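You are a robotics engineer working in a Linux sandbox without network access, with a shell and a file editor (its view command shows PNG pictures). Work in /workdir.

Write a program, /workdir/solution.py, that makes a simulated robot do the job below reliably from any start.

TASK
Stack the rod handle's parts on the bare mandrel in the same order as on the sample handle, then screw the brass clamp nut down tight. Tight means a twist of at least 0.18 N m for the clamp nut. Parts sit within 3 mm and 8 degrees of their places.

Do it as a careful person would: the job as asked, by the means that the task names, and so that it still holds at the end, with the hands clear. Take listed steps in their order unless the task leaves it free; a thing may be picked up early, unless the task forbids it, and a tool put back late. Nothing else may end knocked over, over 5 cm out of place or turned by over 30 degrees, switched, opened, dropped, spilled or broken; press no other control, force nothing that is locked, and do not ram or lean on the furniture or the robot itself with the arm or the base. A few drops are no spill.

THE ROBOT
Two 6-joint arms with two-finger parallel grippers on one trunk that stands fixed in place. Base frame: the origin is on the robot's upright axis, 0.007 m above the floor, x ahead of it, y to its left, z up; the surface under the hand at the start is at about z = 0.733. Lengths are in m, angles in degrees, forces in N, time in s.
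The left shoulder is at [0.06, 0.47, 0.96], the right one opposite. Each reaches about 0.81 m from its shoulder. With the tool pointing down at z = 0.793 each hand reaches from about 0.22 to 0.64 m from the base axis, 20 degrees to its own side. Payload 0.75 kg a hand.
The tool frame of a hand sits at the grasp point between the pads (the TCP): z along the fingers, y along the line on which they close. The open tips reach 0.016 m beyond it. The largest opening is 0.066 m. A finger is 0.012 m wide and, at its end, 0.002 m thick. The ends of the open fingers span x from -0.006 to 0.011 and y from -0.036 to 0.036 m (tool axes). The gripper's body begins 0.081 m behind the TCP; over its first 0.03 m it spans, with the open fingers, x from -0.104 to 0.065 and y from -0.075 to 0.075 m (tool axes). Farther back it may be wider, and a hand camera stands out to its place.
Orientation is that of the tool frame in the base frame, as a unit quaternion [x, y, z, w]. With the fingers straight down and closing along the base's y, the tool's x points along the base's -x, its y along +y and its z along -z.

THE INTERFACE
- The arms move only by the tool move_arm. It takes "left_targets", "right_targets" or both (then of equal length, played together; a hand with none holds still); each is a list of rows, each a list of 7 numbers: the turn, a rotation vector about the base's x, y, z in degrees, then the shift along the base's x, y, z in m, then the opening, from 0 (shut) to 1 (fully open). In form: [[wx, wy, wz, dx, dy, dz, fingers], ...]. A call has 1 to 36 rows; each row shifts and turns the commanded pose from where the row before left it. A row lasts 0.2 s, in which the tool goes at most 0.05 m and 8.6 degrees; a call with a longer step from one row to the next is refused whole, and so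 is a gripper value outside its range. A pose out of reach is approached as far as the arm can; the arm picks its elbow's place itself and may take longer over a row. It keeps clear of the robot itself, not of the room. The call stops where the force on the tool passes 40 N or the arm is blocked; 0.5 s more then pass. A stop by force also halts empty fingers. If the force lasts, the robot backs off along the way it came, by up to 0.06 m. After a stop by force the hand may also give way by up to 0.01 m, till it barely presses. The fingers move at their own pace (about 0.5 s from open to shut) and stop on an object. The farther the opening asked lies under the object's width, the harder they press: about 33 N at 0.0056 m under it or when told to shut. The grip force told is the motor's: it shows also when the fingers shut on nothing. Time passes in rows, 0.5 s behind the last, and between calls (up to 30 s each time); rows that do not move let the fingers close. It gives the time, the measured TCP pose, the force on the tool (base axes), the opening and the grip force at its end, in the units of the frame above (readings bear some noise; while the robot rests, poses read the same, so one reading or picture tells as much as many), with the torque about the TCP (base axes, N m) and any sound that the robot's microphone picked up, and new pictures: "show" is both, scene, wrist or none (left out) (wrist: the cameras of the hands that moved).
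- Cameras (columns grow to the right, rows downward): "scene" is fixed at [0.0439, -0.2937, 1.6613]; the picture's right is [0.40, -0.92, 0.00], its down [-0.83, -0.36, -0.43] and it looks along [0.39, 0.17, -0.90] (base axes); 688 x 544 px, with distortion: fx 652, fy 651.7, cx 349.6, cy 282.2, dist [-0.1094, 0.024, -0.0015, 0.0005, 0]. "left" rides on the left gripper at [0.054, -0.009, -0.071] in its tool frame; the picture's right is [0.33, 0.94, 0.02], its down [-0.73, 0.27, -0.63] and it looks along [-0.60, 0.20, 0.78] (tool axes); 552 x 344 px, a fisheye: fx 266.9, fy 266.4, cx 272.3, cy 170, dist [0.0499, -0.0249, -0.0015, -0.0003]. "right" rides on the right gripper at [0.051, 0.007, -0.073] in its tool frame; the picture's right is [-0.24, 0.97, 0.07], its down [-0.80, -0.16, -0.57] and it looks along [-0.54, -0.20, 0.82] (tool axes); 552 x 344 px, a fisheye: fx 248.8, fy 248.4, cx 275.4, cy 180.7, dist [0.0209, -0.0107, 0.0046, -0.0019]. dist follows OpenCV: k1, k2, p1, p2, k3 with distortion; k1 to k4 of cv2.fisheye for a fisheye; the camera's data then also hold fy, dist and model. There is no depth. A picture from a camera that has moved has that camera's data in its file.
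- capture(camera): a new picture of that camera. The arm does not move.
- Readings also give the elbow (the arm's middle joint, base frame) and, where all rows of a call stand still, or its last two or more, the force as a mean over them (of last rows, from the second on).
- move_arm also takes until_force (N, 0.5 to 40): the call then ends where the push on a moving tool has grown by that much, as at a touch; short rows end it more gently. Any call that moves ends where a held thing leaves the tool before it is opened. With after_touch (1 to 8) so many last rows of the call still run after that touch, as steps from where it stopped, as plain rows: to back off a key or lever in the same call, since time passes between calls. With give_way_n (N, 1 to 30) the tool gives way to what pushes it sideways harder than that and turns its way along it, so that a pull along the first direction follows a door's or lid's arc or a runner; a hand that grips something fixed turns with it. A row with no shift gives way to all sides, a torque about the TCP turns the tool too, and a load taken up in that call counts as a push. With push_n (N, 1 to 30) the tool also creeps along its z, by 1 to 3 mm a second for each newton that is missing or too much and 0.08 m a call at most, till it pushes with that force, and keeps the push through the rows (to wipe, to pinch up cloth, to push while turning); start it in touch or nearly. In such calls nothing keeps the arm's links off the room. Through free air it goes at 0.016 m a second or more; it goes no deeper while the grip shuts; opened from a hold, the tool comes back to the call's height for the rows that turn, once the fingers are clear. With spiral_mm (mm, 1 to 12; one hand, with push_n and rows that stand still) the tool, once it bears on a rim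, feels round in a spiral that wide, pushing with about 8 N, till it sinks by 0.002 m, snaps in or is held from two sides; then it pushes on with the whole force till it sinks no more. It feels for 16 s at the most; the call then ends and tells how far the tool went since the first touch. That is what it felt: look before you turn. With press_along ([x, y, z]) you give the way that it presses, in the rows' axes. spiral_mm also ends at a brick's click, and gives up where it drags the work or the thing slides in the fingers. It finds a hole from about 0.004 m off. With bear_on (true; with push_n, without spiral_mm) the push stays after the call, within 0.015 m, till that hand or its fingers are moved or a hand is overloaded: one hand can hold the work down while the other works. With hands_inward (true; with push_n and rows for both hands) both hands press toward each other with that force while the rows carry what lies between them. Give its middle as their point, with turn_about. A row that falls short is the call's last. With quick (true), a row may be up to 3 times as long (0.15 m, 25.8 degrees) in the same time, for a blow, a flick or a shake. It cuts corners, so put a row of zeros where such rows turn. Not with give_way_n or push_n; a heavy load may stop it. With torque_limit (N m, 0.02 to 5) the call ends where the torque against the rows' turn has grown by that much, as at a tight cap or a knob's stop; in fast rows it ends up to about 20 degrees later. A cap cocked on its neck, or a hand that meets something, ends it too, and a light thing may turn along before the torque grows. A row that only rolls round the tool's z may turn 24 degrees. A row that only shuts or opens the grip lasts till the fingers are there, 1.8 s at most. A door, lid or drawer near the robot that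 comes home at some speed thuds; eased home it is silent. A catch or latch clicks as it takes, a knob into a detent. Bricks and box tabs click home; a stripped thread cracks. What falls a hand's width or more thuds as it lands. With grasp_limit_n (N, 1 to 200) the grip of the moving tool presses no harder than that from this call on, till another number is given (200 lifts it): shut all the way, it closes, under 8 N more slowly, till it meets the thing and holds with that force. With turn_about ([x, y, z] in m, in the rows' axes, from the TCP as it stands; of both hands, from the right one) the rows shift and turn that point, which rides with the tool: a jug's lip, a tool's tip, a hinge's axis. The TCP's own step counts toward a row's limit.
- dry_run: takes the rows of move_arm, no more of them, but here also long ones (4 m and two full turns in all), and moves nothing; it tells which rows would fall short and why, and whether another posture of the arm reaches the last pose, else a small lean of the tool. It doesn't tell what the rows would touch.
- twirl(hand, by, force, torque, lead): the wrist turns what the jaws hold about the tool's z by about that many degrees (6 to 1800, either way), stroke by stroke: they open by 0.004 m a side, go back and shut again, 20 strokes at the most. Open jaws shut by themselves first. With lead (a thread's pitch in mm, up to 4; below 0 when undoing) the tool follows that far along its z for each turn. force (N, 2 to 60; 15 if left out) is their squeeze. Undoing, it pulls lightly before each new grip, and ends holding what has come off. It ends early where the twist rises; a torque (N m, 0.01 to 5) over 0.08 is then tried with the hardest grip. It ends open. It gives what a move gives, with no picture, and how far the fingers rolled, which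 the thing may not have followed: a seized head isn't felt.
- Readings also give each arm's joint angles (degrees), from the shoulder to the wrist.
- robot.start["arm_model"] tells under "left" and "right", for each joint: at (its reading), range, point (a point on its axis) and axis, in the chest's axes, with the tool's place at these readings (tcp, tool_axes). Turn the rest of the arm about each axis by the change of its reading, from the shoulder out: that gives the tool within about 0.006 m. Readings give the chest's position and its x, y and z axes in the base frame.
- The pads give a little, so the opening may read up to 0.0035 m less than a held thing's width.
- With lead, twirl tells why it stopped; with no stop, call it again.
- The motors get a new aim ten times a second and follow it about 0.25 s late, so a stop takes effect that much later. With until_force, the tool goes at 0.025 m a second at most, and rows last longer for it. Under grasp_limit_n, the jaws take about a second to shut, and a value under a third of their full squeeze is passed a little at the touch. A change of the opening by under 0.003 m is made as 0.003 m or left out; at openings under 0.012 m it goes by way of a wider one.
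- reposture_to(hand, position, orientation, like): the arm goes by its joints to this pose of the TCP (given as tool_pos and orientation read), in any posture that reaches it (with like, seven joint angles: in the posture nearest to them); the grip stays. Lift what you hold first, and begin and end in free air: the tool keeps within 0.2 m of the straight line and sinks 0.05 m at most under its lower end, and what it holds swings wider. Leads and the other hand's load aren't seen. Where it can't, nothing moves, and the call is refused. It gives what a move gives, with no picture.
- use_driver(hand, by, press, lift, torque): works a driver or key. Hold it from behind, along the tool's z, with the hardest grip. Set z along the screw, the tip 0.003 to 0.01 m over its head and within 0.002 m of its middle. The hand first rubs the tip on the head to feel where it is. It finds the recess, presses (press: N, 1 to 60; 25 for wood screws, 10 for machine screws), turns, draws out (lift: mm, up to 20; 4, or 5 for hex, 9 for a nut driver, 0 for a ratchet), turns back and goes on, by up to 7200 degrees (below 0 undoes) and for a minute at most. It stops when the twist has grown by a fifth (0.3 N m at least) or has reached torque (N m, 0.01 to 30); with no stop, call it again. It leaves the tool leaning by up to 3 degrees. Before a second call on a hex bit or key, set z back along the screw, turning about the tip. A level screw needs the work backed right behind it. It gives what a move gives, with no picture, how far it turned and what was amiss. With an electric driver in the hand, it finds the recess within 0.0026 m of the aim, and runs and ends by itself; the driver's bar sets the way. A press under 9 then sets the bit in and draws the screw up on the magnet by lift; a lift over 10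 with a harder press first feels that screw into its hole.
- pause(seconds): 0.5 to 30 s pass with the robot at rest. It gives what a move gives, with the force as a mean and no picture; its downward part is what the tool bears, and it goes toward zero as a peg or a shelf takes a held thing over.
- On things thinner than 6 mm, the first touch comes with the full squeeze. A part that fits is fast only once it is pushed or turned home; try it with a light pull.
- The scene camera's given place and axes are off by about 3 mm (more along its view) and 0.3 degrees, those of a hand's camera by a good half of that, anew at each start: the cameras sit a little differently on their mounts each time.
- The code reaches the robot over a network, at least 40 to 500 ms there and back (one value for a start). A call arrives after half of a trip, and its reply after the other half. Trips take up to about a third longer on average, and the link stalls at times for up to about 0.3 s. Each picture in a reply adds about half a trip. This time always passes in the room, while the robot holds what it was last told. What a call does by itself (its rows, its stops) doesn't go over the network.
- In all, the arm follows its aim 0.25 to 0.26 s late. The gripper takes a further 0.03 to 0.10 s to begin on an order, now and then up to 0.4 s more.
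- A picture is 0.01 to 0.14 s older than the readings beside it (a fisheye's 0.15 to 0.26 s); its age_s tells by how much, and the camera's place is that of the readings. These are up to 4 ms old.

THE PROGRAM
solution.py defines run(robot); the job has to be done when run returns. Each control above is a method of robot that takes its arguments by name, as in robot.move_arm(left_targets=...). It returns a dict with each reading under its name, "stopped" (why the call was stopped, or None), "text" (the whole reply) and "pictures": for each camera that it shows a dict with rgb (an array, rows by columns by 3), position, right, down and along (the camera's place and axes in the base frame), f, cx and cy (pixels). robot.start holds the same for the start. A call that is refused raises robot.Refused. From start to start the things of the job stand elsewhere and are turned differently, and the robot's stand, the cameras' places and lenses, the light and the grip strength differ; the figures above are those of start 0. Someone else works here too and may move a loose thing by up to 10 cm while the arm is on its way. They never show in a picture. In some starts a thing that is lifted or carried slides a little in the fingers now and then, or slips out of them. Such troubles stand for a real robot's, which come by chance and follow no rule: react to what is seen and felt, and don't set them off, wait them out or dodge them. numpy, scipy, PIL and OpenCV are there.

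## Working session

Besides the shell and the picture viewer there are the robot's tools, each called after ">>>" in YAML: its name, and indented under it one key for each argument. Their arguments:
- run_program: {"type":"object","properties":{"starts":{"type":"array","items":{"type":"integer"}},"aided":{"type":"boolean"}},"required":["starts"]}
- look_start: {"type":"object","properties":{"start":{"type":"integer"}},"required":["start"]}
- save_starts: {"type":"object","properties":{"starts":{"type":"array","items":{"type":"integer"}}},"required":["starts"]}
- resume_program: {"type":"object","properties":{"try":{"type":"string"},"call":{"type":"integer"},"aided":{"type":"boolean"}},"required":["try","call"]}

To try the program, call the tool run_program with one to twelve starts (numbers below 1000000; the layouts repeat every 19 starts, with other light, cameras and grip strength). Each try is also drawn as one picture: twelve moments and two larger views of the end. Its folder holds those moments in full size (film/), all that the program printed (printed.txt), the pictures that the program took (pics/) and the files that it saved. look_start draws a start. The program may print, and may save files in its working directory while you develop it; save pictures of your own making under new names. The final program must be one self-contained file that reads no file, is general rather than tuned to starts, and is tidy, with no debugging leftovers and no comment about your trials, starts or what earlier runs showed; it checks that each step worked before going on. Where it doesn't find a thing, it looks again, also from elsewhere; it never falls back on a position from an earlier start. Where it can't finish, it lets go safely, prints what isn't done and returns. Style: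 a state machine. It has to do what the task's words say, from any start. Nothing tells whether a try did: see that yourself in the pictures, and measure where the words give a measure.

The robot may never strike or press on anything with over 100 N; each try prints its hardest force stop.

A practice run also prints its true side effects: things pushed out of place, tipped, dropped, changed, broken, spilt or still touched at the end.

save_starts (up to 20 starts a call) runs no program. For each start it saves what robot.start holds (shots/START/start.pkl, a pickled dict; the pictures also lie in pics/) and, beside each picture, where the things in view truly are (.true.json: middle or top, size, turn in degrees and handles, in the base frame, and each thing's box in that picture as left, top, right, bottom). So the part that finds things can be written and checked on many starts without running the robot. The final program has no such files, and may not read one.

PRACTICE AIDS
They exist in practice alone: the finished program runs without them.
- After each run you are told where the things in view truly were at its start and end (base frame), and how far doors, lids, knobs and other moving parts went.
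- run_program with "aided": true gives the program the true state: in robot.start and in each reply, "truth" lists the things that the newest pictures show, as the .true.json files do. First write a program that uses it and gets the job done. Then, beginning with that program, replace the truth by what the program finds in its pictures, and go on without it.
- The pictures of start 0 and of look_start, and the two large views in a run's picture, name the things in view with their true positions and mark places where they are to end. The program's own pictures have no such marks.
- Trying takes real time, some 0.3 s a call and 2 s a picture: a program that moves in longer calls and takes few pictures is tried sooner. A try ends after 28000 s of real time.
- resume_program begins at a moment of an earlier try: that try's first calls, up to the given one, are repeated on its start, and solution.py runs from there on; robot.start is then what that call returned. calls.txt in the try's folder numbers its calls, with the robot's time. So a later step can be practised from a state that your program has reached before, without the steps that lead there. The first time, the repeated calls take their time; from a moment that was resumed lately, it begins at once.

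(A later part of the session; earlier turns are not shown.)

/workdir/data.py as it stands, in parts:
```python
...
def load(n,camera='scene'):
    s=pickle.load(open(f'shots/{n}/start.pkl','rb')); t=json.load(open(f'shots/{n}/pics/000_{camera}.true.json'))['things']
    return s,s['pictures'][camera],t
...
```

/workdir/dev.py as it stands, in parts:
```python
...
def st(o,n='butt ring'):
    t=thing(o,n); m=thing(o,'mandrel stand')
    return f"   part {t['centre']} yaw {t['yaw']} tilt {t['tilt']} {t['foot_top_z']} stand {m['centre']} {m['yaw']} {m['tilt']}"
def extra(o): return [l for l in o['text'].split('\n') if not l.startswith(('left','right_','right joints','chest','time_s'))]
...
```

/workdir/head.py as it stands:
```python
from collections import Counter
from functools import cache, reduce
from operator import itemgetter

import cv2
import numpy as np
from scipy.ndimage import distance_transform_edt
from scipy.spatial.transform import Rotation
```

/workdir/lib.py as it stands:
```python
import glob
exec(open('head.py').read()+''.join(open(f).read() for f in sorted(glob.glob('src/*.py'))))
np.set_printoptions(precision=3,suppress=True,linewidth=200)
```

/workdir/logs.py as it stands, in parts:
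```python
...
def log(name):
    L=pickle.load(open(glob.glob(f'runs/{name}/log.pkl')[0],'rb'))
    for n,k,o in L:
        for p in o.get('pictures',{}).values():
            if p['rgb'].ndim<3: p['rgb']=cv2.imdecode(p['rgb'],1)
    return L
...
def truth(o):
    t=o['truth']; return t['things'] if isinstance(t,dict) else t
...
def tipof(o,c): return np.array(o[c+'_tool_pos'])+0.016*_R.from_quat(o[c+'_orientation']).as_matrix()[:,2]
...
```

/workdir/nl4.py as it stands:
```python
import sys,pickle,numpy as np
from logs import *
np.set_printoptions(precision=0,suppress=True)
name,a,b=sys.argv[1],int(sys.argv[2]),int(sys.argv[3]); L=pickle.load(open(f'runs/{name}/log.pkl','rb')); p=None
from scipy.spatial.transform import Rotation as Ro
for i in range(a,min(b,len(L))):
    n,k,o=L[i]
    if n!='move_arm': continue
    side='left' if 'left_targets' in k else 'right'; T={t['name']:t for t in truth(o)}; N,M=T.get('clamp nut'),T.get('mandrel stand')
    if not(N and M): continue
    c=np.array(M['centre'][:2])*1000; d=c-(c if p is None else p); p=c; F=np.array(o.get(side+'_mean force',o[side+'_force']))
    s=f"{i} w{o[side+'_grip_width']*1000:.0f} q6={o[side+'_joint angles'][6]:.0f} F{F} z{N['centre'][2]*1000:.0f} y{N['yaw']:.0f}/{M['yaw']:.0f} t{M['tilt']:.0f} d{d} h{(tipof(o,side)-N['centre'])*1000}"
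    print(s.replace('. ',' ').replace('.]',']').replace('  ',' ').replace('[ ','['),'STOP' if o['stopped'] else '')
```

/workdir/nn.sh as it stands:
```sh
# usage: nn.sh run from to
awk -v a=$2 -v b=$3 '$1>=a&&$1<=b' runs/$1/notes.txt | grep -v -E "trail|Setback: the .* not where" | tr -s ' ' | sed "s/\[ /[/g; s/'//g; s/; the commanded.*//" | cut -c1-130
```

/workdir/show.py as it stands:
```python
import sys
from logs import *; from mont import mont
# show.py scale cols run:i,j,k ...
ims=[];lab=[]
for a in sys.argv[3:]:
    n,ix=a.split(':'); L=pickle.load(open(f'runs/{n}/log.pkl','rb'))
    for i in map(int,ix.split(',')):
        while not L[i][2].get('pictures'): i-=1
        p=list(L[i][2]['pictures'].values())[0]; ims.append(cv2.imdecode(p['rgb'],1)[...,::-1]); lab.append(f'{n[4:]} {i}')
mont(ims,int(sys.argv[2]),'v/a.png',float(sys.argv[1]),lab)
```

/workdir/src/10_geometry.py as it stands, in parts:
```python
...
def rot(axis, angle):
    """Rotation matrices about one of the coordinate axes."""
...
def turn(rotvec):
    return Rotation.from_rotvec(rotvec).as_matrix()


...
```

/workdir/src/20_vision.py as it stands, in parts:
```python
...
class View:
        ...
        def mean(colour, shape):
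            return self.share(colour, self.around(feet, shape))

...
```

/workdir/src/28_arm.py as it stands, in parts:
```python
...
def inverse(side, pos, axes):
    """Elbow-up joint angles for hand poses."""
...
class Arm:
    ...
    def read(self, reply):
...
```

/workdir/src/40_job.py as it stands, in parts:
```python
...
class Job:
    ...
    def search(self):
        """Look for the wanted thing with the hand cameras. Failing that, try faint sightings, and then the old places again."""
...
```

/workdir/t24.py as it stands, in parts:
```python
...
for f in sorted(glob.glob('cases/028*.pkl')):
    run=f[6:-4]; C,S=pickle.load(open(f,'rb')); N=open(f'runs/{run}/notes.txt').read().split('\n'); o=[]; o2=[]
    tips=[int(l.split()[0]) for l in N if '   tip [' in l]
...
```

View /workdir/v/a.png

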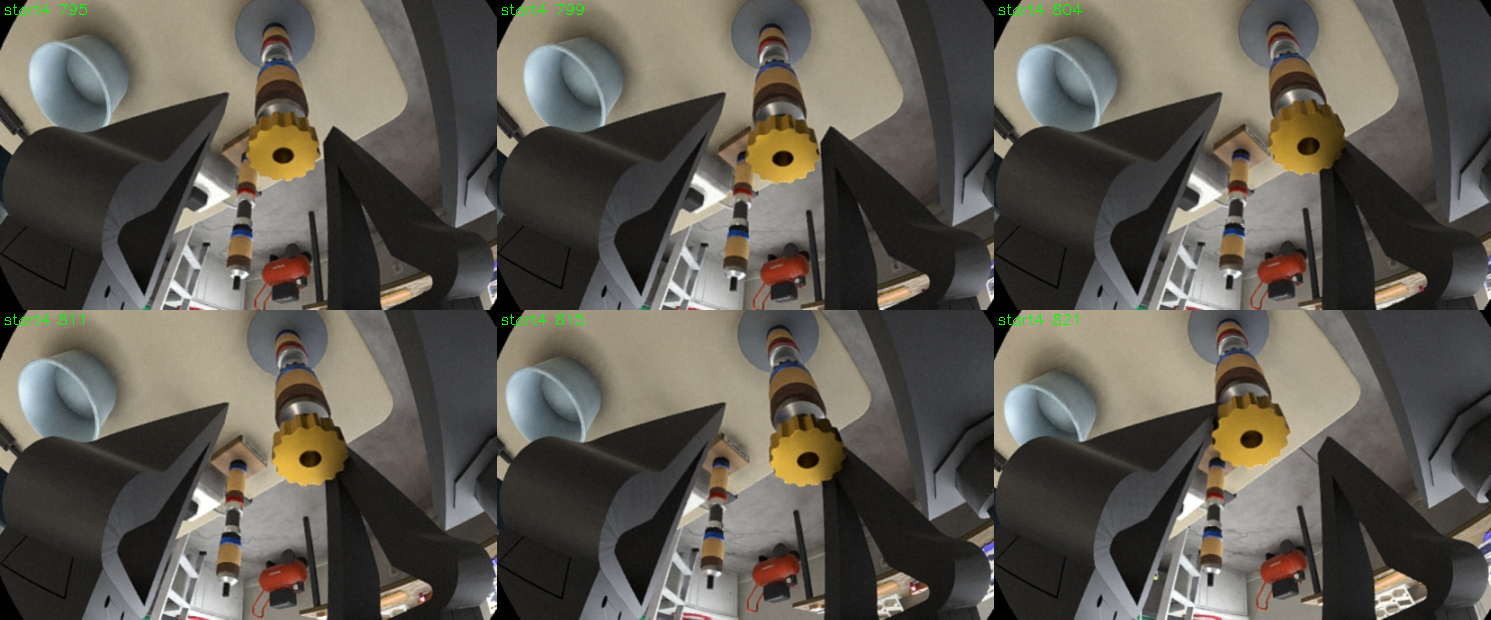

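```bash
cd /workdir && cat > nl5.py <<'E'
import sys,pickle,numpy as np,re
from logs import *
w=lambda d:(d+270)%360-270
for run in sys.argv[1:]:
  L=pickle.load(open(f'runs/{run}/log.pkl','rb')); N_=open(f'runs/{run}/notes.txt').read(); a=int(re.search(r'(\d+) hub',N_)[1]); out=[]; prev=start=None
  Z={int(m[1]):float(m[2].split()[2]) for m in re.finditer(r'(\d+) +nut \[.*?\] \[(.*?)\]',N_)}
  for i in range(a,len(L)):
    n,k,o=L[i]
    if n!='move_arm': continue
    side='left' if 'left_targets' in k else 'right'
    T={t['name']:t for t in truth(o)}; N,M=T.get('clamp nut'),T.get('mandrel stand')
    if not(N and M): continue
    shut=k[side+'_targets'][-1][6]==0
    if shut and start is None: start=prev; z=Z[max(j for j in Z if j<i)]
    if not shut and start is not None:
        d=np.linalg.norm(np.subtract(N['centre'],prev[0]['centre']))*1000
        out.append(f"{i}:z{z:.0f} w{prev[2]*1000:.1f} {-w(N['yaw']-start[0]['yaw']):.0f}/{-w(M['yaw']-start[1]['yaw']):.0f}"+(f" T{M['tilt']}d{d:.0f}" if M['tilt'] else '')); start=None
    prev=N,M,o[side+'_grip_width']
  print(run,N['size'] if N else '',' | '.join(out[:16]))
E
python nl5.py 034_start{3,4,6,8,9,12,15,17}
```

```text
034_start3 [0.027, 0.027, 0.014] 735:z7 w23.4 166/1 | 740:z6 w23.6 176/6 | 744:z5 w23.8 176/1 | 748:z4 w23.8 166/-0 | 752:z4 w23.8 175/1 | 756:z3 w23.9 176/-0 | 760:z3 w23.8 167/1 | 764:z2 w24.3 177/7 | 769:z2 w24.5 174/2 | 774:z2 w24.7 173/14 T1d10 | 782:z4 w24.5 177/177 T5d12 | 813:z5 w23.0 48/-0 | 833:z7 w23.2 15/-0 | 865:z3 w23.6 47/-0 | 883:z3 w23.8 171/1 | 888:z4 w23.9 175/-0
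034_start4 [0.027, 0.027, 0.014] 798:z6 w25.0 177/34 T2d11 | 803:z7 w25.0 175/108 T1d11 | 820:z8 w24.4 180/180 T4d10 | 828:z6 w24.6 180/180 T4d11 | 836:z6 w24.6 180/180 T4d10
034_start6 [0.029, 0.029, 0.015] 827:z5 w27.5 174/-0 | 831:z4 w27.8 178/-0 | 835:z4 w26.2 171/-0 | 839:z6 w26.2 172/-0 | 843:z5 w27.8 177/-0 | 847:z3 w27.8 178/-0 | 851:z5 w28.2 173/-0 | 855:z4 w27.8 167/-0 | 859:z2 w27.8 178/-0 | 863:z1 w27.8 176/-0 | 870:z4 w25.6 163/-0 | 877:z7 w25.9 176/-0 | 884:z6 w25.3 160/1 | 890:z7 w25.6 110/-0 | 898:z5 w26.9 7/4 | 944:z1 w27.2 40/21
034_start8 [0.027, 0.027, 0.014] 971:z6 w24.6 176/10 T1d10 | 983:z0 w26.1 174/3 | 988:z3 w26.5 176/14 | 994:z2 w26.9 165/1 | 1004:z1 w26.5 178/1 | 1008:z3 w26.9 171/-0 | 1014:z6 w26.5 165/3 | 1020:z3 w26.5 165/-0 | 1024:z4 w26.5 175/1 | 1029:z4 w26.9 177/4 | 1034:z2 w26.9 160/-0 | 1038:z3 w26.5 172/2 | 1044:z6 w25.7 169/14 | 1051:z6 w25.0 170/85 T2d12 | 1076:z4 w26.1 172/-0 | 1080:z6 w26.1 57/-0
034_start9 [0.029, 0.029, 0.015] 885:z3 w26.1 178/-0 | 889:z3 w26.4 177/-0 | 893:z3 w26.7 174/-0 | 897:z2 w28.1 174/1 | 902:z2 w28.1 173/-0 | 907:z2 w28.1 179/-0 | 911:z1 w28.1 178/-0 | 919:z5 w25.7 173/1 | 924:z6 w25.4 168/-0 | 928:z7 w25.4 177/-0 | 932:z6 w25.4 55/1 | 957:z5 w25.4 21/1
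034_start12 [0.028, 0.028, 0.014] 953:z5 w27.1 175/-0 | 957:z4 w27.3 174/1 | 961:z2 w27.1 175/-0 | 970:z4 w25.0 167/-0 | 975:z5 w24.4 158/-0 | 979:z5 w24.1 140/-0 | 985:z5 w24.9 168/-0 | 990:z2 w25.5 96/1 | 1012:z7 w25.3 176/2 | 1022:z6 w27.0 167/-0 | 1026:z4 w27.1 177/3 | 1030:z3 w27.4 23/2 | 1061:z6 w26.6 25/4
034_start15 [0.028, 0.028, 0.014] 522:z4 w25.5 173/30 T1d10 | 535:z7 w24.6 156/-0 | 545:z5 w24.9 175/34 T2d10 | 578:z4 w24.6 173/-0 | 582:z7 w24.4 176/-0 | 586:z8 w24.1 171/-0 | 590:z7 w24.4 174/1 | 595:z6 w24.9 174/-0 | 599:z5 w24.9 172/-0 | 603:z5 w24.6 169/1 | 608:z4 w24.9 176/-0 | 612:z4 w24.9 171/1 | 616:z4 w24.9 174/-0 | 621:z4 w24.9 178/1 | 625:z4 w25.2 176/-0 | 629:z6 w24.4 34/-0
034_start17 [0.027, 0.027, 0.014] 479:z7 w24.0 98/-0 | 484:z5 w23.4 92/-0 | 488:z6 w24.1 89/-0 | 495:z7 w24.1 91/-0 | 502:z4 w24.4 89/4 T1d11 | 509:z5 w24.5 92/7 T2d11 | 554:z-8 w23.3 83/9 | 569:z4 w22.4 61/4
```

```bash
cd /workdir && cat > nl6.py <<'E'
import sys,pickle
from lib import *; from logs import *
run,a,b=sys.argv[1],int(sys.argv[2]),int(sys.argv[3]); L=pickle.load(open(f'runs/{run}/log.pkl','rb')); S=pickle.load(open(f'runs/{run}/snaps.pkl','rb'))
k0=max(k for k in S if k[0]<a); side=S[k0]['worker']; A=S[k0]['arms'][side]; R=A['aim_axes']; p=A['aim']-0.016*R[:,2]
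np.set_printoptions(precision=1)
for i in range(k0[0]+1,b):
    n,k,o=L[i]
    for r in k.get(side+'_targets',[]): R=turn(np.radians(r[:3]))@R; p=p+r[3:6]
    if i<a: continue
    q=np.delete(o[side+'_joint angles'],2)*(np.array([-1,1,1,-1,1,-1]) if side=='left' else 1); c=np.degrees(inverse(side,p+0.016*R[:,2],R))
    print(i,f"w{o[side+'_grip_width']*1000:.1f} z{tipof(o,side)[2]*1000:.1f} cmd{(p+0.016*R[:,2])[2]*1000:.1f}",q[1:3],(c-q)[1:3],'Fz',o.get(side+'_mean force',o[side+'_force'])[2])
E
python nl6.py 034_start4 792 804; python nl6.py 034_start3 761 776; for s in 3 4 6 8 9 12 15 17; do echo $s $(grep -A12 " clamp nut [lr]" runs/034_start$s/notes.txt | grep -A1 " off " | grep held | tail -1); done
```

```text
792 w46.0 z960.0 cmd964.0 [15.  86.2] [-0.8  0.5] Fz 0.03
793 w46.0 z953.5 cmd957.9 [15.  87.6] [-1.   0.7] Fz 2.06
794 w46.0 z953.1 cmd957.9 [15.  87.6] [-0.8  0.4] Fz 0.72
795 w46.0 z952.6 cmd957.8 [15.  87.7] [-0.8  0.3] Fz 0.58
796 w25.0 z951.7 cmd957.8 [15.  87.9] [-0.8  0.1] Fz 0.93
797 w25.0 z951.2 cmd957.8 [15. 88.] [-1.5  0.9] Fz -4.4
798 w45.8 z951.1 cmd957.8 [15. 88.] [-1.5  0.9] Fz -6.45
799 w46.0 z951.3 cmd957.8 [15.1 88. ] [-0.9  0. ] Fz -1.51
800 w46.0 z951.3 cmd957.8 [15. 88.] [-0.8  0. ] Fz -1.2
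801 w25.4 z951.4 cmd957.8 [15.1 88. ] [-0.9  0. ] Fz -0.01
802 w25.0 z951.3 cmd957.8 [15. 88.] [-1.5  0.9] Fz -4.8
803 w46.0 z951.2 cmd957.8 [15.1 88. ] [-1.6  0.9] Fz -8.87
761 w45.8 z954.5 cmd960.4 [24.4 73.1] [-1.1  0.6] Fz -0.14
762 w24.3 z954.5 cmd960.4 [24.4 73.1] [-1.1  0.6] Fz -0.07
763 w24.3 z954.1 cmd960.4 [24.4 73.2] [-1.1  0.5] Fz -1.5
764 w46.4 z956.1 cmd960.4 [24.4 72.9] [-1.1  0.8] Fz -3.89
765 w46.4 z953.3 cmd960.4 [24.4 73.4] [-1.1  0.3] Fz -1.31
766 w46.4 z953.8 cmd960.4 [24.4 73.3] [-1.1  0.4] Fz -2.22
767 w24.3 z953.6 cmd960.4 [24.4 73.3] [-1.1  0.4] Fz -0.82
768 w24.5 z954.0 cmd960.4 [24.4 73.3] [-1.1  0.4] Fz 0.0
769 w45.6 z953.7 cmd960.4 [24.4 73.3] [-1.1  0.4] Fz -1.11
770 w45.6 z954.0 cmd960.4 [24.4 73.3] [-1.1  0.4] Fz -1.67
771 w45.6 z953.9 cmd960.4 [24.4 73.3] [-1.1  0.4] Fz -1.69
772 w24.7 z953.8 cmd960.4 [24.4 73.3] [-1.1  0.4] Fz -0.89
773 w24.7 z953.7 cmd960.4 [24.3 73.4] [-1.   0.3] Fz -4.5
774 w45.8 z953.8 cmd960.4 [24.3 73.4] [-1.   0.3] Fz -7.57
775 w46.0 z953.9 cmd960.4 [24.3 73.4] [-1.   0.3] Fz -0.18
3 696 held [-1.7 -0.7 4.4] [ 0.5 -0.3] 0.97 0.0253
4 769 held [-0.8 -0.3 -1.9] [ 0. -0.4] 0.91 0.0258
6 791 held [-1.2 -0.4 0.1] [-0.8 -0.4] 0.9 0.0272
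8 942 held [-2.3 -0.6 -1.6] [ 0.3 -0.4] 0.92 0.0257
9 843 held [-1. -0.7 2.3] [0.6 0.1] 0.93 0.0274
12 905 held [-0.4 -3.8 -2.7] [0.2 0.4] 0.85 0.0264
15 488 held [ 1.5 -0.1 2.5] [ 0.1 -0.2] 0.96 0.026
17 451 held [ 0.4 -2.7 3.1] [ 0.2 -0.5] 0.85 0.0255
```

```bash
cd /workdir && sh nn.sh 034_start11 752 786 | grep -v kinds | cut -c1-130; sh nn.sh 034_start16 498 518 | grep -v kinds | cut -c1-130; python nl4.py 034_start11 776 788
```

```text
761 clamp nut left [346.9 9.5] [-128. 8.] 0.019 0.032
762 part [-9.8 -2.6 -119. ] dz -7 [-0.7 0.9] 0.87 0.82
763 part [-2.5 3.7 -50.2] dz -5 [1.4 -2.2] 0.68 0.81
772 touch True -0.1 [-0.1 -0.6 -1.5] 0.93
772 off [-0.6 1.7 -0.8] 1.7
773 held [0.6 -0.3 1.8] [0.5 -1.1] 0.9 0.027
775 held [0.7 -0. 2.1] [-1.4 2.2] 0.95 0.027
775 tip [-0.1 -0.1 -0. ] [-0.2 0. -0. ] False 0.49
782 IN [-0.6 -0.4 -5.3] drop 6.5
782 held [1.1 -0.1 1.9] [0.6 -0.6] 0.87 0.027
786 top 0.95 0.0
786 Setback: the clamp nut is not on the stack
505 touch True 1.0 [1.4 -0.2 -0.3] 0.97
505 off [2.8 -0.6 0. ] 11.7
506 held [-5. -0.5 1. ] [0.1 0.2] 0.86 0.0251
508 held [-9.7 -0.6 1.3] [-1.4 2.2] 0.81 0.023
508 SLID [-4.7 -0.1 0.3]
508 tip [0.2 0.1 0. ] [0.1 -0.2 0. ] False 0.43
518 Setback: stopped in row 2 (left hand): the held thing left the tool
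776 w27 q6=-0 F[2 -2 3] z1001 y-18/-96 t0 d[0 0] h[-0 2 -6] 
777 w27 q6=-0 F[-8 8 -4] z1003 y-18/-96 t0 d[0 0] h[-1 2 -6] 
778 w27 q6=0 F[3 -4 2] z1001 y-18/-96 t0 d[0 0] h[-0 2 -6] 
779 w27 q6=0 F[3 -4 3] z996 y-18/-96 t0 d[0 0] h[-1 2 -5] 
780 w27 q6=0 F[3 -4 2] z992 y-18/-96 t0 d[0 0] h[-1 2 -5] 
781 w27 q6=0 F[5 -5 3] z990 y-18/-96 t0 d[0 0] h[-0 2 -6] 
782 w27 q6=0 F[5 -5 3] z990 y-18/-96 t0 d[0 0] h[-0 2 -6] 
783 w27 q6=0 F[5 -6 9] z990 y-18/-96 t0 d[0 0] h[-0 2 -6] 
784 w27 q6=0 F[-3 3 -3] z990 y-18/-96 t0 d[0 0] h[0 2 -5] 
785 w40 q6=-0 F[4 -5 2] z761 y121/-96 t0 d[0 0] h[45 155 221] 
786 w40 q6=-0 F[-0 0 2] z759 y155/-96 t0 d[0 0] h[-366 391 288] 
787 w40 q6=-0 F[-1 1 1] z759 y155/-96 t0 d[0 0] h[-365 390 288] 
```

```bash
cd /workdir && for s in 3 4 6 8 9 11 12 13 15 16 17; do echo $s $(grep -E "^[0-9]+ +(STOPPED|IN) |^[0-9]+ [a-z]+ [a-z]+ (left|right)" runs/034_start$s/notes.txt | python -c "
import sys,re
o=[];k=None
for l in sys.stdin:
    m=re.match(r'\d+ +(\w)\w+ \[(.*?)\] drop (\S+)',l)
    if m: o.append((k+':' if k else '')+m[1]+m[3]); k=None
    else: k=l.split()[1][:3]
print(*o)"); done; python show.py 0.9 3 034_start11:775,782,784 034_start16:505,506,508
```

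```text
3 but:S0.0 S2.3 I2.3 blu:I2.3 lon:S2.3 S1.6 I1.5 bur:I2.3 red:S2.3 S1.8 I1.0 ree:I2.3 blu:I2.3 sho:I2.3 bur:I2.3 win:I2.3 cla:I2.3
4 but:S0.0 I0.9 blu:S0.9 S-3.6 I-0.1 lon:I0.9 bur:I0.9 red:I0.9 ree:I0.9 blu:S0.9 S0.9 S0.9 I0.9 sho:I0.9 bur:S0.9 I1.8 win:S0.9 S1.2 S0.6 S1.9 I2.0 cla:I0.9
6 but:S0.0 S-1.5 S-1.5 S-1.4 S-1.4 S-1.2 I-1.1 blu:S-1.5 S-3.7 I-3.7 lon:I-1.5 bur:I-1.5 red:S-1.5 S-3.5 I-3.1 ree:S-1.5 I-6.0 blu:I-1.5 sho:S-1.5 I-3.9 bur:S-1.5 bur:S0.0 I-4.2 win:I-4.2 cla:I-4.2
8 but:S0.0 S1.0 S1.0 S1.0 S1.0 I1.0 blu:S1.0 S1.0 I1.0 lon:S1.0 S0.2 S-3.1 S-0.1 I-0.0 bur:S1.0 S-0.2 S-0.2 S-0.2 I-0.2 red:S1.0 I0.7 ree:S1.0 S0.0 S0.0 I-2.0 blu:S1.0 S0.7 S0.7 S-0.6 I0.0 sho:I1.0 bur:S1.0 I0.6 win:S1.0 S3.0 S1.2 S1.2 S1.2 S0.9 S0.9 S0.9 win:S0.0 I0.1 cla:I0.1
9 but:S0.0 I2.0 blu:S2.0 I1.3 lon:I2.0 bur:I2.0 red:S2.0 I1.7 ree:I2.0 blu:I2.0 sho:I2.0 bur:I2.0 win:S2.0 S2.0 S2.0 S2.0 S1.9 S1.8 S1.8 S1.8 win:S0.0 I4.3 cla:S4.3 I1.5
11 but:S0.0 S6.5 S3.6 S2.2 S3.0 S3.0 I3.0 blu:S6.5 S2.2 S1.1 S3.5 S2.6 I2.3 lon:S6.5 S1.7 S0.9 S1.0 S1.1 I1.1 bur:S6.5 S1.8 S-3.0 I0.8 red:S6.5 S2.5 I1.8 ree:S6.5 I2.1 blu:S6.5 I2.0 sho:S6.5 I2.1 bur:S6.5 I2.1 win:S6.5 I2.3 cla:I6.5
12 but:S0.0 S-4.4 S-3.9 I-3.9 blu:I-4.4 lon:S-4.4 I-4.4 bur:S-4.4 S-4.6 S-5.4 S-5.4 S-5.2 S-5.2 S-5.4 S-5.4 bur:S0.0 I-4.6 red:S-4.6 S-6.2 I-5.3 ree:I-4.6 blu:I-4.6 sho:S-4.6 S-5.8 S-7.3 I-5.0 bur:I-4.6 win:I-4.6 cla:I-4.6
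13 but:S0.0 I-1.9 blu:I-1.9 lon:I-1.9 bur:S-1.9 I-1.9 red:I-1.9 ree:I-1.9 blu:I-1.9
15 but:S0.0 I4.2 blu:I4.2 lon:I4.2 bur:I4.2 red:I4.2 ree:S4.2 I3.4 blu:I4.2 sho:I4.2 bur:S4.2 I3.6 win:S4.2 I3.8 cla:I4.2
16 but:S0.0 I6.4 blu:I6.4 lon:I6.4 bur:I6.4 red:I6.4 ree:I6.4 blu:I6.4 sho:I6.4
17 but:S0.0 I4.1 blu:S4.1 I2.0 lon:I4.1 bur:I4.1 red:I4.1 ree:I4.1 blu:I4.1 sho:S4.1 S-0.3 I2.6 bur:I4.1 win:S4.1 S-1.2 win:I4.1 cla:I4.1
```

View /workdir/v/a.png

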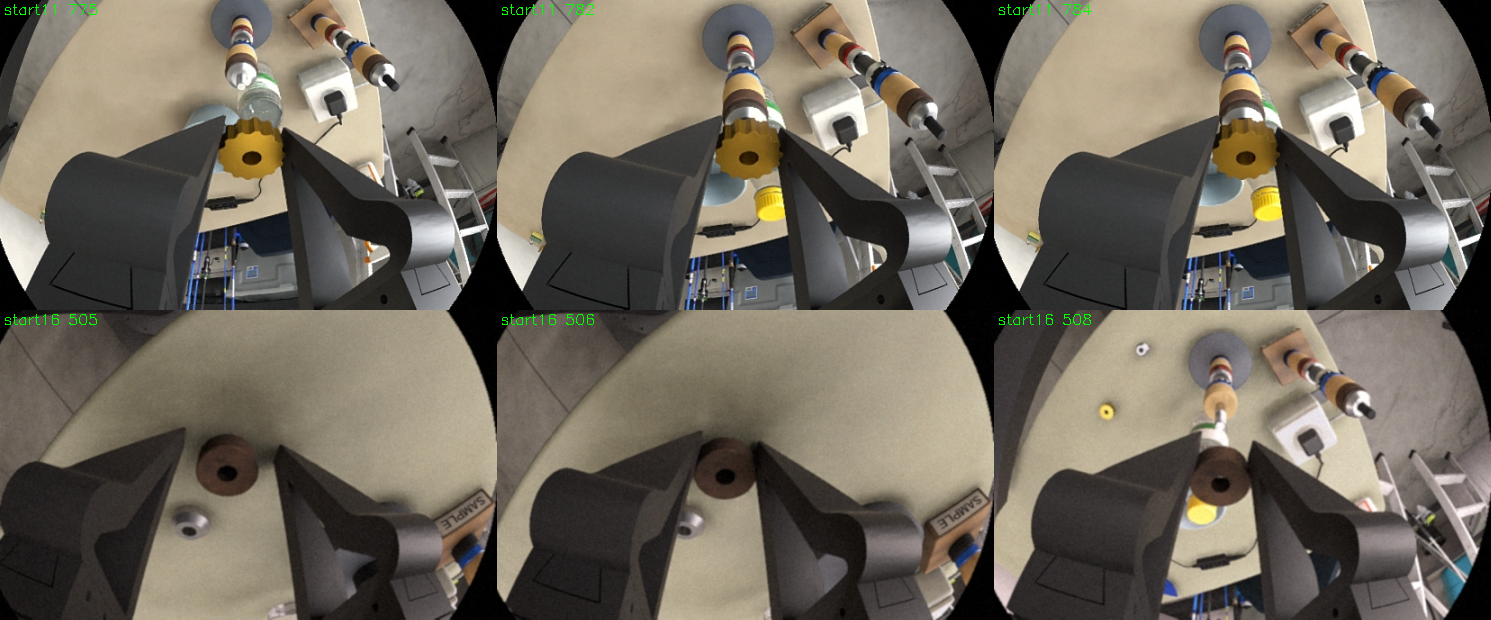

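```bash
cd /workdir && cat > th.py <<'E'
import sys,pickle,re
from lib import *; from logs import *
for run in sys.argv[1:]:
    L=pickle.load(open(f'runs/{run}/log.pkl','rb')); S=pickle.load(open(f'runs/{run}/snaps.pkl','rb')); out=[]; last=None
    for m in re.finditer(r'(\d+) +(STOPPED|IN) \[(.*?)\] drop (\S+)',open(f'runs/{run}/notes.txt').read()):
        i=int(m[1]); k=max(k for k in S if k[0]<i); s=S[k]; side=s['worker']; j=i-1; o=L[j][2]; h=tipof(o,side)
        P=min((t for t in truth(o) if 'size' in t and t['name']!='mandrel stand'),key=lambda t:np.linalg.norm(np.r_[t['centre'][:2],t['foot_top_z'][0]]-h)); M=[t for t in truth(o) if t['name']=='mandrel stand'][0]
        d=np.subtract(P['centre'],M['centre'])@rot(2,np.radians(s['way'][0]))*1000; F=[L[x][2].get(side+'_mean force',L[x][2][side+'_force'])[2] for x in (j-2,j-1,j)]
        out.append((s['kind'][:3]+':' if k!=last else '')+f"{m[2][0]}{d[0]:+.0f}{d[1]:+.0f}"+(f"z{(P['foot_top_z'][0]-M['foot_top_z'][1])*1000:.0f}F{F[2]:.0f}" if m[2]!='IN' else '')+(f"t{P['tilt']}" if P['tilt']>2 else '')); last=k
    print(run[9:],' '.join(out).replace('-0','+0'))
E
python th.py 034_start{4,6,8,9,11,12,17}
```

```text
4 but:S+3+5z-2F8t6 I+1-1t6 blu:S+1-1z-6F10t4 S+3+1z-3F18t9 I-1+1t5 lon:I+0+0 bur:I+0+0 red:I-1+0t3 ree:I-1+1 blu:S+1-3z0F11 S-1-1z-1F7t3 S+2+1z-1F16t4 I-1+1t4 sho:I+0+0 bur:S+1+1z-1F9 I-1-1 win:S+0+0z0F7 S+1+1z-1F14t3 S+2+0z0F14 S-2-1z0F13 I-1+1 cla:I+0+0
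6 but:S-2+7z-2F15t5 S-1+0z-2F12t5 S+0-1z-2F12t7 S+0+1z-2F12t7 S-1+0z-2F9t7 S-2+1z-2F14t7 I+0+0t6 blu:S-3+1z-1F16 S+0+1z-1F11 I+0+0 lon:I-1+0 bur:I+0+0 red:S-3+1z-1F14 S-1+0z-1F13 I+0+0t6 ree:S-4+0z-1F10 I+0+1 blu:I+0+0 sho:S-2+0z-1F9 I+0+1 bur:S-2+1z-1F14 bur:S-1+7z-1F14 I+0+1 win:I+0+1 cla:I+0+1
8 but:S+0+4z-2F13t6 S-1-1z-2F13t6 S-1-1z-2F8t6 S+0-1z-2F13t7 S-2-1z-2F15t6 I+0+0t7 blu:S-1+0z-1F14t3 S-1+0z-1F13t3 I+0+0t4 lon:S-1-2z0F12 S-1-1z-1F12 S+4+0z0F13 S-2+1z-1F13 I+0+0 bur:S+0-3z-1F11 S-1-2z-1F13 S+0-1z-1F11 S-1-2z-1F14 I+0+0 red:S-1-2z-1F11t3 I+0+0t3 ree:S-2-1z-1F14 S-2-1z-1F14 S+0-1z-1F8 I-1+0 blu:S-1-1z-1F13 S-1-2z-1F12t4 S+1-1z-2F12t4 S-1-2z-1F14t3 I+0+0t4 sho:I+0+0 bur:S-1+0z-1F9t3 I+0+0t3 win:S-1-1z-1F13 S-2-1z-1F12 S-1-2z-1F13t3 S-3-2z-1F13t3 S-1+1z-1F12 S-1-2z-1F13 S+2-1z-1F11 S-4+0z-1F13 win:S-2+6z-1F8 I+0+0 cla:I+0+0
9 but:S+0+6z-1F14t4 I+1-1t4 blu:S+2-1z-2F10t3 I+1-1t3 lon:I+0+0 bur:I+1+0 red:S+1+2z-1F13t3 I+1+0t4 ree:I+0+0 blu:I+1-1t4 sho:I+0+0 bur:I+0+0 win:S+3+8z0F11t3 S+3+8z0F10t3 S+3+9z0F11 S-3+8z-1F8 S-6+8z-1F14t3 S-7+6z-1F11t3 S+3+0z0F9 S-3+0z-1F14t3 win:S+1+6z0F13 I+0+0 cla:S-2-1z0F14 I-1-1
11 but:S+3+6z-1F13t5 S-1-1z-1F14t4 S+2+1z-2F15t4 S+2-1z-1F12t4 S-1+0z-1F13t4 S+0+1z-1F12t4 I+1-1t4 blu:S-4+1z0F13 S+0+0z-1F8 S+2+1z-1F10 S-4+0z0F9t3 S-1+2z0F12 I+0+0 lon:S-3+0z0F11 S+0+0z0F12 S+3+1z0F13 S-1+1z0F10 S+1+2z0F11 I+1+1 bur:S-3+0z0F10 S+1+1z-1F12 S+6+2z-1F15 I+0+1t3 red:S-5-1z0F10t3 S-1+0z0F10 I+0+1t3 ree:S-4+0z0F8 I-1+1 blu:S-2+1z0F10 I-1+1t3 sho:S-2+1z0F7 I+0+1 bur:S-4-1z0F11 I+0+1 win:S-4-1z0F11 I-1+1 cla:I-5-1
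12 but:S-1+4z-2F10t7 S-1+1z-2F10t8 S-1+1z-2F12t8 I+0+0t8 blu:I+0+0t3 lon:S+1-1z0F12 I-1+0 bur:S-2-2z0F11 S-1+0z-1F7 S+2+0z0F14 S+1+0z0F10t3 S+0+2z-1F14t3 S+1-1z-1F8t3 S+2+1z-1F12t3 S-2+0z0F10 bur:S-3+6z0F11 I-1+1t3 red:S-1+0z-1F9t3 S+1+1z-2F13t3 I+0+0t4 ree:I+0+0 blu:I-1-1t3 sho:S-1-1z-1F12 S+0+0z-1F12 S+4-1z-1F13t4 I-1+1 bur:I-1+0t3 win:I-1+0 cla:I+0+0
17 but:S-1+4z-1F12t3 I+0+0t4 blu:S+1+0z-3F12t6 I+0+0t5 lon:I+1-1 bur:I+0+0 red:I+0+0 ree:I-1-1 blu:I+0+0t3 sho:S+3+0z-4F10t9 S+2-2z-1F3 I-1-1 bur:I-1-1 win:S+1-1z-8F11t16 S+4-1z-2F2t8 win:I+1+1 cla:I+0+0
```

```bash
cd /workdir && cat > th2.py <<'E'
import sys,pickle,re
from lib import *; from logs import *
D={}
for run in [f'034_start{s}' for s in (3,4,6,8,9,11,12,13,15,16,17)]:
    L=pickle.load(open(f'runs/{run}/log.pkl','rb')); S=pickle.load(open(f'runs/{run}/snaps.pkl','rb')); N=open(f'runs/{run}/notes.txt').read(); D[run]=[]
    tips=[int(x) for x in re.findall(r'(\d+)    tip',N)]
    for m in re.finditer(r'(\d+) +(STOPPED|IN) \[(.*?)\] drop (\S+)',N):
        i=int(m[1]); k=max(k for k in S if k[0]<i); s=S[k]; side=s['worker']; a=max(t for t in tips if t<i); tr=[]
        for j in range(a+1,i+1):
            o=L[j][2]; h=tipof(o,side)
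            P=min((t for t in truth(o) if 'size' in t and t['name']!='mandrel stand'),key=lambda t:np.linalg.norm(np.r_[t['centre'][:2],t['foot_top_z'][0]]-h)); M=[t for t in truth(o) if t['name']=='mandrel stand'][0]
            tr.append([*h,o.get(side+'_mean force',o[side+'_force'])[2],*(np.subtract(P['centre'],M['centre'])[:2]),P['centre'][2]-P['size'][2]/2-M['foot_top_z'][1]])
        D[run].append(dict(i=i,k=k,kind=s['kind'],res=m[2],off=np.array(m[3].split(),float),drop=float(m[4]),tr=np.array(tr),s=s))
pickle.dump(D,open('v/th.pkl','wb'))
E
python th2.py; python - <<'E'
import pickle,numpy as np
D=pickle.load(open('/workdir/v/th.pkl','rb'))
for run,n in (('034_start11',8),('034_start8',0),('034_start4',5)):
    for a in [a for a in D[run] if a['res']!='IN'][:n]:
        print(a['i'],a['kind'][:3],' '.join(f"{(t[2]-a['s']['tip'][2])*1000:.1f}/{t[6]*1000:.0f}/F{t[3]:.0f}" for t in a['tr'][-6:]))
E
```

```text
44 but 10.9/8/F0 6.0/3/F-4 6.0/3/F2 2.7/0/F9 2.6/0/F13 6.5/4/F-4
53 but 7.8/5/F2 7.4/5/F4 2.9/0/F3 3.0/0/F1 2.9/0/F14 3.1/0/F-0
63 but 6.9/4/F3 3.6/1/F-2 2.8/0/F-0 2.1/0/F10 1.8/-1/F15 1.7/-1/F6
70 but 12.7/10/F3 9.4/7/F2 7.0/4/F3 3.5/1/F3 2.0/0/F12 3.0/0/F0
78 but 11.4/9/F2 7.9/5/F4 4.9/2/F3 2.9/0/F10 2.8/0/F13 2.8/0/F9
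85 but 11.3/9/F3 8.6/6/F-4 7.3/5/F2 5.8/3/F3 2.6/0/F12 2.6/0/F3
121 blu 8.6/7/F3 7.1/6/F3 3.3/2/F4 1.9/0/F10 1.6/0/F13 1.6/0/F5
132 blu 9.7/8/F3 5.7/4/F3 3.0/1/F3 1.5/0/F7 1.3/-1/F8 0.6/-1/F-0
146 but 5.8/5/F1 4.4/4/F3 1.3/1/F3 1.0/1/F4 0.9/1/F8 1.0/1/F5
220 blu 2.6/3/F3 0.6/1/F3 -0.5/-1/F3 -3.2/-3/F3 -4.1/-4/F10 -4.2/-4/F7
230 blu 0.5/1/F11 0.5/1/F18 0.6/1/F20 -0.1/1/F21 -0.2/1/F18 -0.1/-0/F16
511 blu 8.5/8/F3 5.4/6/F3 2.3/2/F3 0.9/1/F6 0.8/1/F11 0.9/1/F10
520 blu 8.6/9/F3 5.9/6/F3 3.0/3/F3 1.3/1/F3 0.6/1/F7 0.5/1/F6
```

```bash
cd /workdir && python - <<'E'
import re,glob,numpy as np
V=lambda l:np.array(re.search(r'\[(.*?)\]',l)[1].split(),float)
for f in sorted(glob.glob('runs/034*/notes.txt')):
    L=[l for l in open(f).read().split('\n')]; o=[]
    for i,l in enumerate(L):
        m=re.match(r'(\d+) (\w+ \w+) (left|right)',l)
        if m: k=m[2][:3]+m[3][0].upper()
        if ' off [' in l and ' held ' in L[i+1] and ' held ' in L[i+2]:
            a,b,c=V(l),V(L[i+1]),V(L[i+2]); o.append(f"{k[:3]}{-a[0]:+.0f}{b[0]:+.0f}"+(f"{c[0]:+.0f}!" if abs(c-b).max()>1.5 else ''))
    print(f[14:16],*o)
E
sh nn.sh 034_start9 625 700 | grep " tip"; python show.py 1.0 2 034_start9:634,700
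```

```text
11 but-1-2 blu-0-1 lon+1+5 bur-2-2 red+1+0 ree+1+1+4! blu-1-1 sho-1+1 bur+1+1 win-0-0 cla+1+1
12 but-2-0 blu-1-0 lon+3+5 bur-3-1 bur-0+1 red+1+2 ree-1+1 blu-3-2 sho+2+3 bur-3-2 win-0+1 cla-2-0
13 but-2-2 blu-1-2 lon-0+0 bur-0-0 red+0-1 ree+2+2 blu-0-0
14
15 but-1+0 blu+1+0 lon-2-2 bur-2-2 red+1-1 ree-0-1 blu+1-0 sho-2-2 bur-1-2 win+1+2 cla+4+2
16 but-0-2 blu+2+0 lon-0-0 bur-2-4 red+0-1 ree-1-2 blu+1+0 sho-3-3 bur-3-5-10!
17 but+2+1 blu+2+0 lon+1+4 bur+4+3 red+2+1 ree+2+4 blu+2-0 sho-2-0 bur-0-0 win+1+0 win+1+1 cla+1+0
3/ but+1-2 blu+2-0 lon+2+0 bur+2+0 red+3+0 ree+0-2 blu-2-6 sho+1-0 bur+4+1 win-2-7-4! cla+1-2
4/ but-3-1 blu+1+1 lon-2+0 bur-3-2 red+0+1 ree-2-1 blu-2-1 sho-2-0 bur-2-1 win-2-1 cla-2-1
6/ but-3-4 blu+0-0 lon+1+2 bur+0+1 red+0-0 ree-1-4-3! blu-2-3 sho+0+1 bur+0+1 bur+1+2 win+1+1 cla-1-1
8/ but+0+0 blu-3-2 lon-3-1 bur-3-2-1! red-0+1 ree-3-2 blu-1+0 sho-0+1 bur-3-2 win-0+1 win+0+2 cla-3-2
9/ but-3-4 blu+2+0 lon+1-0 bur+2+1 red-1-2 ree-0-1 blu+2+0 sho+1+1 bur-1-1 win+3+2 win-3-6-3! cla+1-1
646 tip [8.1 2.9 0. ] [-3.2 -1.5 0. ] False 0.02
654 tip [-0.1 0.8 -0. ] [-0.1 0.8 -0. ] True 0.14
664 tip [-0.7 0.4 0. ] [-0.7 0.4 0. ] True 0.18
672 tip [-2.7 2.9 0. ] [-2.7 2.9 0. ] True 0.21
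680 tip [-2.2 1.8 -0. ] [-2.2 1.8 -0. ] True 0.42
690 tip [-1.8 1.6 0. ] [-1.8 1.6 0. ] True 0.39
699 tip [-1. -10.1 0. ] [-0.6 0.6 0. ] False 0.29
```

```bash
cd /workdir && python show.py 1.0 2 034_start9:646,699; grep -h "   tip .*True" runs/034*/notes.txt | wc -l;  grep -h "   tip " runs/034*/notes.txt | python -c "
import sys,re,numpy as np
A=np.array([re.findall(r'\[(.*?)\]',l)[1].split()[:2]+re.findall(r'\[(.*?)\]',l)[0].split()[:2] for l in sys.stdin],float); print(len(A),np.percentile(np.hypot(*A.T[:2]),[50,90,97,99]),np.percentile(np.hypot(*A.T[2:]),[50,90,97,99]))"; grep "   tip " runs/034_start9/notes.txt | awk '{printf "%s ",$NF}'
```

```text
9
292 [0.43573883 2.03689314 3.78555449 5.56291691] [ 0.5         2.3526559   4.49626116 10.17780587]
0.27 0.27 0.2 0.26 0.26 0.26 0.34 0.23 0.28 0.25 0.27 0.3 0.02 0.14 0.18 0.21 0.42 0.39 0.29 0.4 0.35 0.31 0.23 0.24 0.32 0.27 
```

View /workdir/v/a.png

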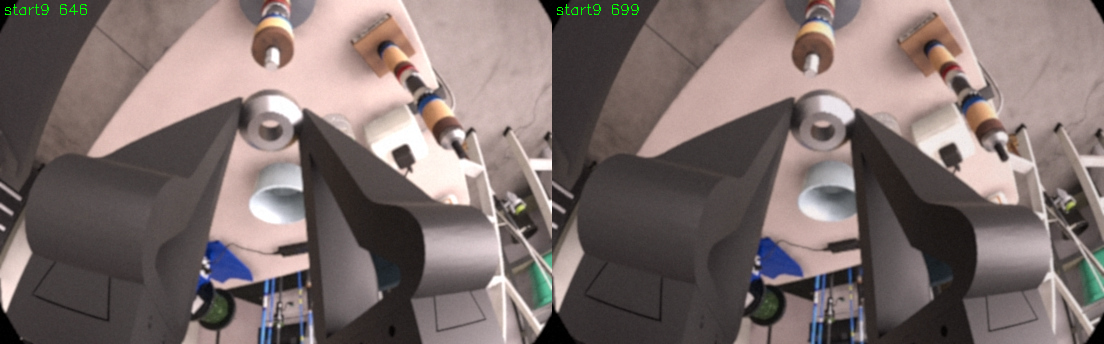

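```bash
cd /workdir && python - <<'E'
import re,glob,numpy as np,pickle
V=lambda l:np.array(re.search(r'\[(.*?)\]',l)[1].split(),float)
o=[];A=[];P=[]
for f in sorted(glob.glob('runs/034*/notes.txt')+glob.glob('runs/028*/notes.txt')):
    L=[l for l in open(f).read().split('\n')]
    for i,l in enumerate(L):
        if ' off [' in l and ' off [' in L[i+2]: o.append(f"{V(l)[:2].round().astype(int)}>{V(L[i+2])[:2].round().astype(int)}")
        if ' off [' in l and ' off [' not in L[i-2]: A.append(V(l)); P.append(float(l.split()[-1]))
print(*o); print(np.mean(A,0),np.std(A,0),np.percentile(P,[10,50,90]))
for f in sorted(glob.glob('runs/034*/snaps.pkl')):
    S=pickle.load(open(f,'rb')); print(f[14:16],[round(float(s['seat'][0]*1000)) for k,s in S.items() if k[1]=='thread'])
E
```

```text
[-9  0]>[0 2] [-4  3]>[ 2 -3] [-2  4]>[ 1 -5] [ 1 -5]>[-1  2] [6 2]>[-1  0] [-5 -2]>[-3  4] [-3  4]>[ 2 -2] [-4  1]>[ 4 -1] [4 0]>[-2  0] [-7 -2]>[2 1] [4 0]>[-2  0] [-4 -3]>[4 3] [4 3]>[0 1] [-4 -2]>[-4 -2] [-4 -2]>[0 0] [-5 -4]>[2 0] [5 2]>[-5 -4] [-5 -4]>[2 1] [-4  1]>[-1 -3] [-11   4]>[ 2 -2] [ 5 -2]>[ 3 -1] [-6  1]>[1 1] [ 6 -2]>[-5  3] [-5  3]>[ 4 -1] [ 6 -3]>[-6  1] [-6  1]>[ 0 -2] [ 6 -6]>[-12   8] [-4  3]>[ 5 -3] [ 5 -3]>[-5  4] [ 4 -1]>[ 0 -2] [ 7 -1]>[-4  1] [-4  1]>[2 3] [ 5 -1]>[-3  1] [4 1]>[-2  0] [-3 -6]>[0 5] [0 5]>[-3 -4] [-2 -4]>[-2  1] [-5 -2]>[-4  1] [ 6 -2]>[-6  3] [-6  3]>[2 2] [-6 -3]>[-3 -2] [-1 -5]>[2 4] [2 4]>[-1 -1] [-6 -2]>[0 4] [-3 -3]>[ 0 -1] [-3  3]>[2 0] [-4 -2]>[2 2] [-4 -3]>[ 2 -1] [-4 -4]>[-1  1] [4 0]>[-3  1] [6 1]>[ 0 -1] [ 5 -1]>[ 1 -1] [-1  6]>[ 0 -5] [ 0 -5]>[0 4] [6 2]>[-6 -4] [-6 -4]>[4 1] [5 0]>[-1 -2] [-5 -1]>[3 0]
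[ 0.14       -0.06931034 -0.63      ] [2.57372399 1.83520821 0.92923587] [ 1.9  6.  10.2]
11 [0, 1, 5, -1, 2, 2, 1, 1, 2, 1, 2]
12 [-2, -1, 3, -3, 0, 1, -1, -3, 2, -4, 0, -2]
13 [-2, -1, 0, 0, 0, 1, 0]
14 []
15 [1, 2, -2, -1, 1, 0, 1, -2, -1, 2, 3]
16 [-1, 1, 0, -3, 0, -1, 2, -3, -4]
17 [3, 3, 5, 5, 3, 5, 2, 1, 2, 2, 3, 2]
3/ [1, 3, 1, 2, 3, 0, -2, 1, 3, -2, 1]
4/ [-2, 1, -2, -4, 0, -2, -2, -2, -2, -2, -2]
6/ [-3, 0, 1, 1, 0, -6, -3, 1, 0, 1, 1, -1]
8/ [-1, -3, -4, -3, 0, -4, -1, 0, -3, 0, 1, -3]
9/ [-2, 1, 0, 2, -1, 0, 2, 1, 0, 3, -3, 0]
```

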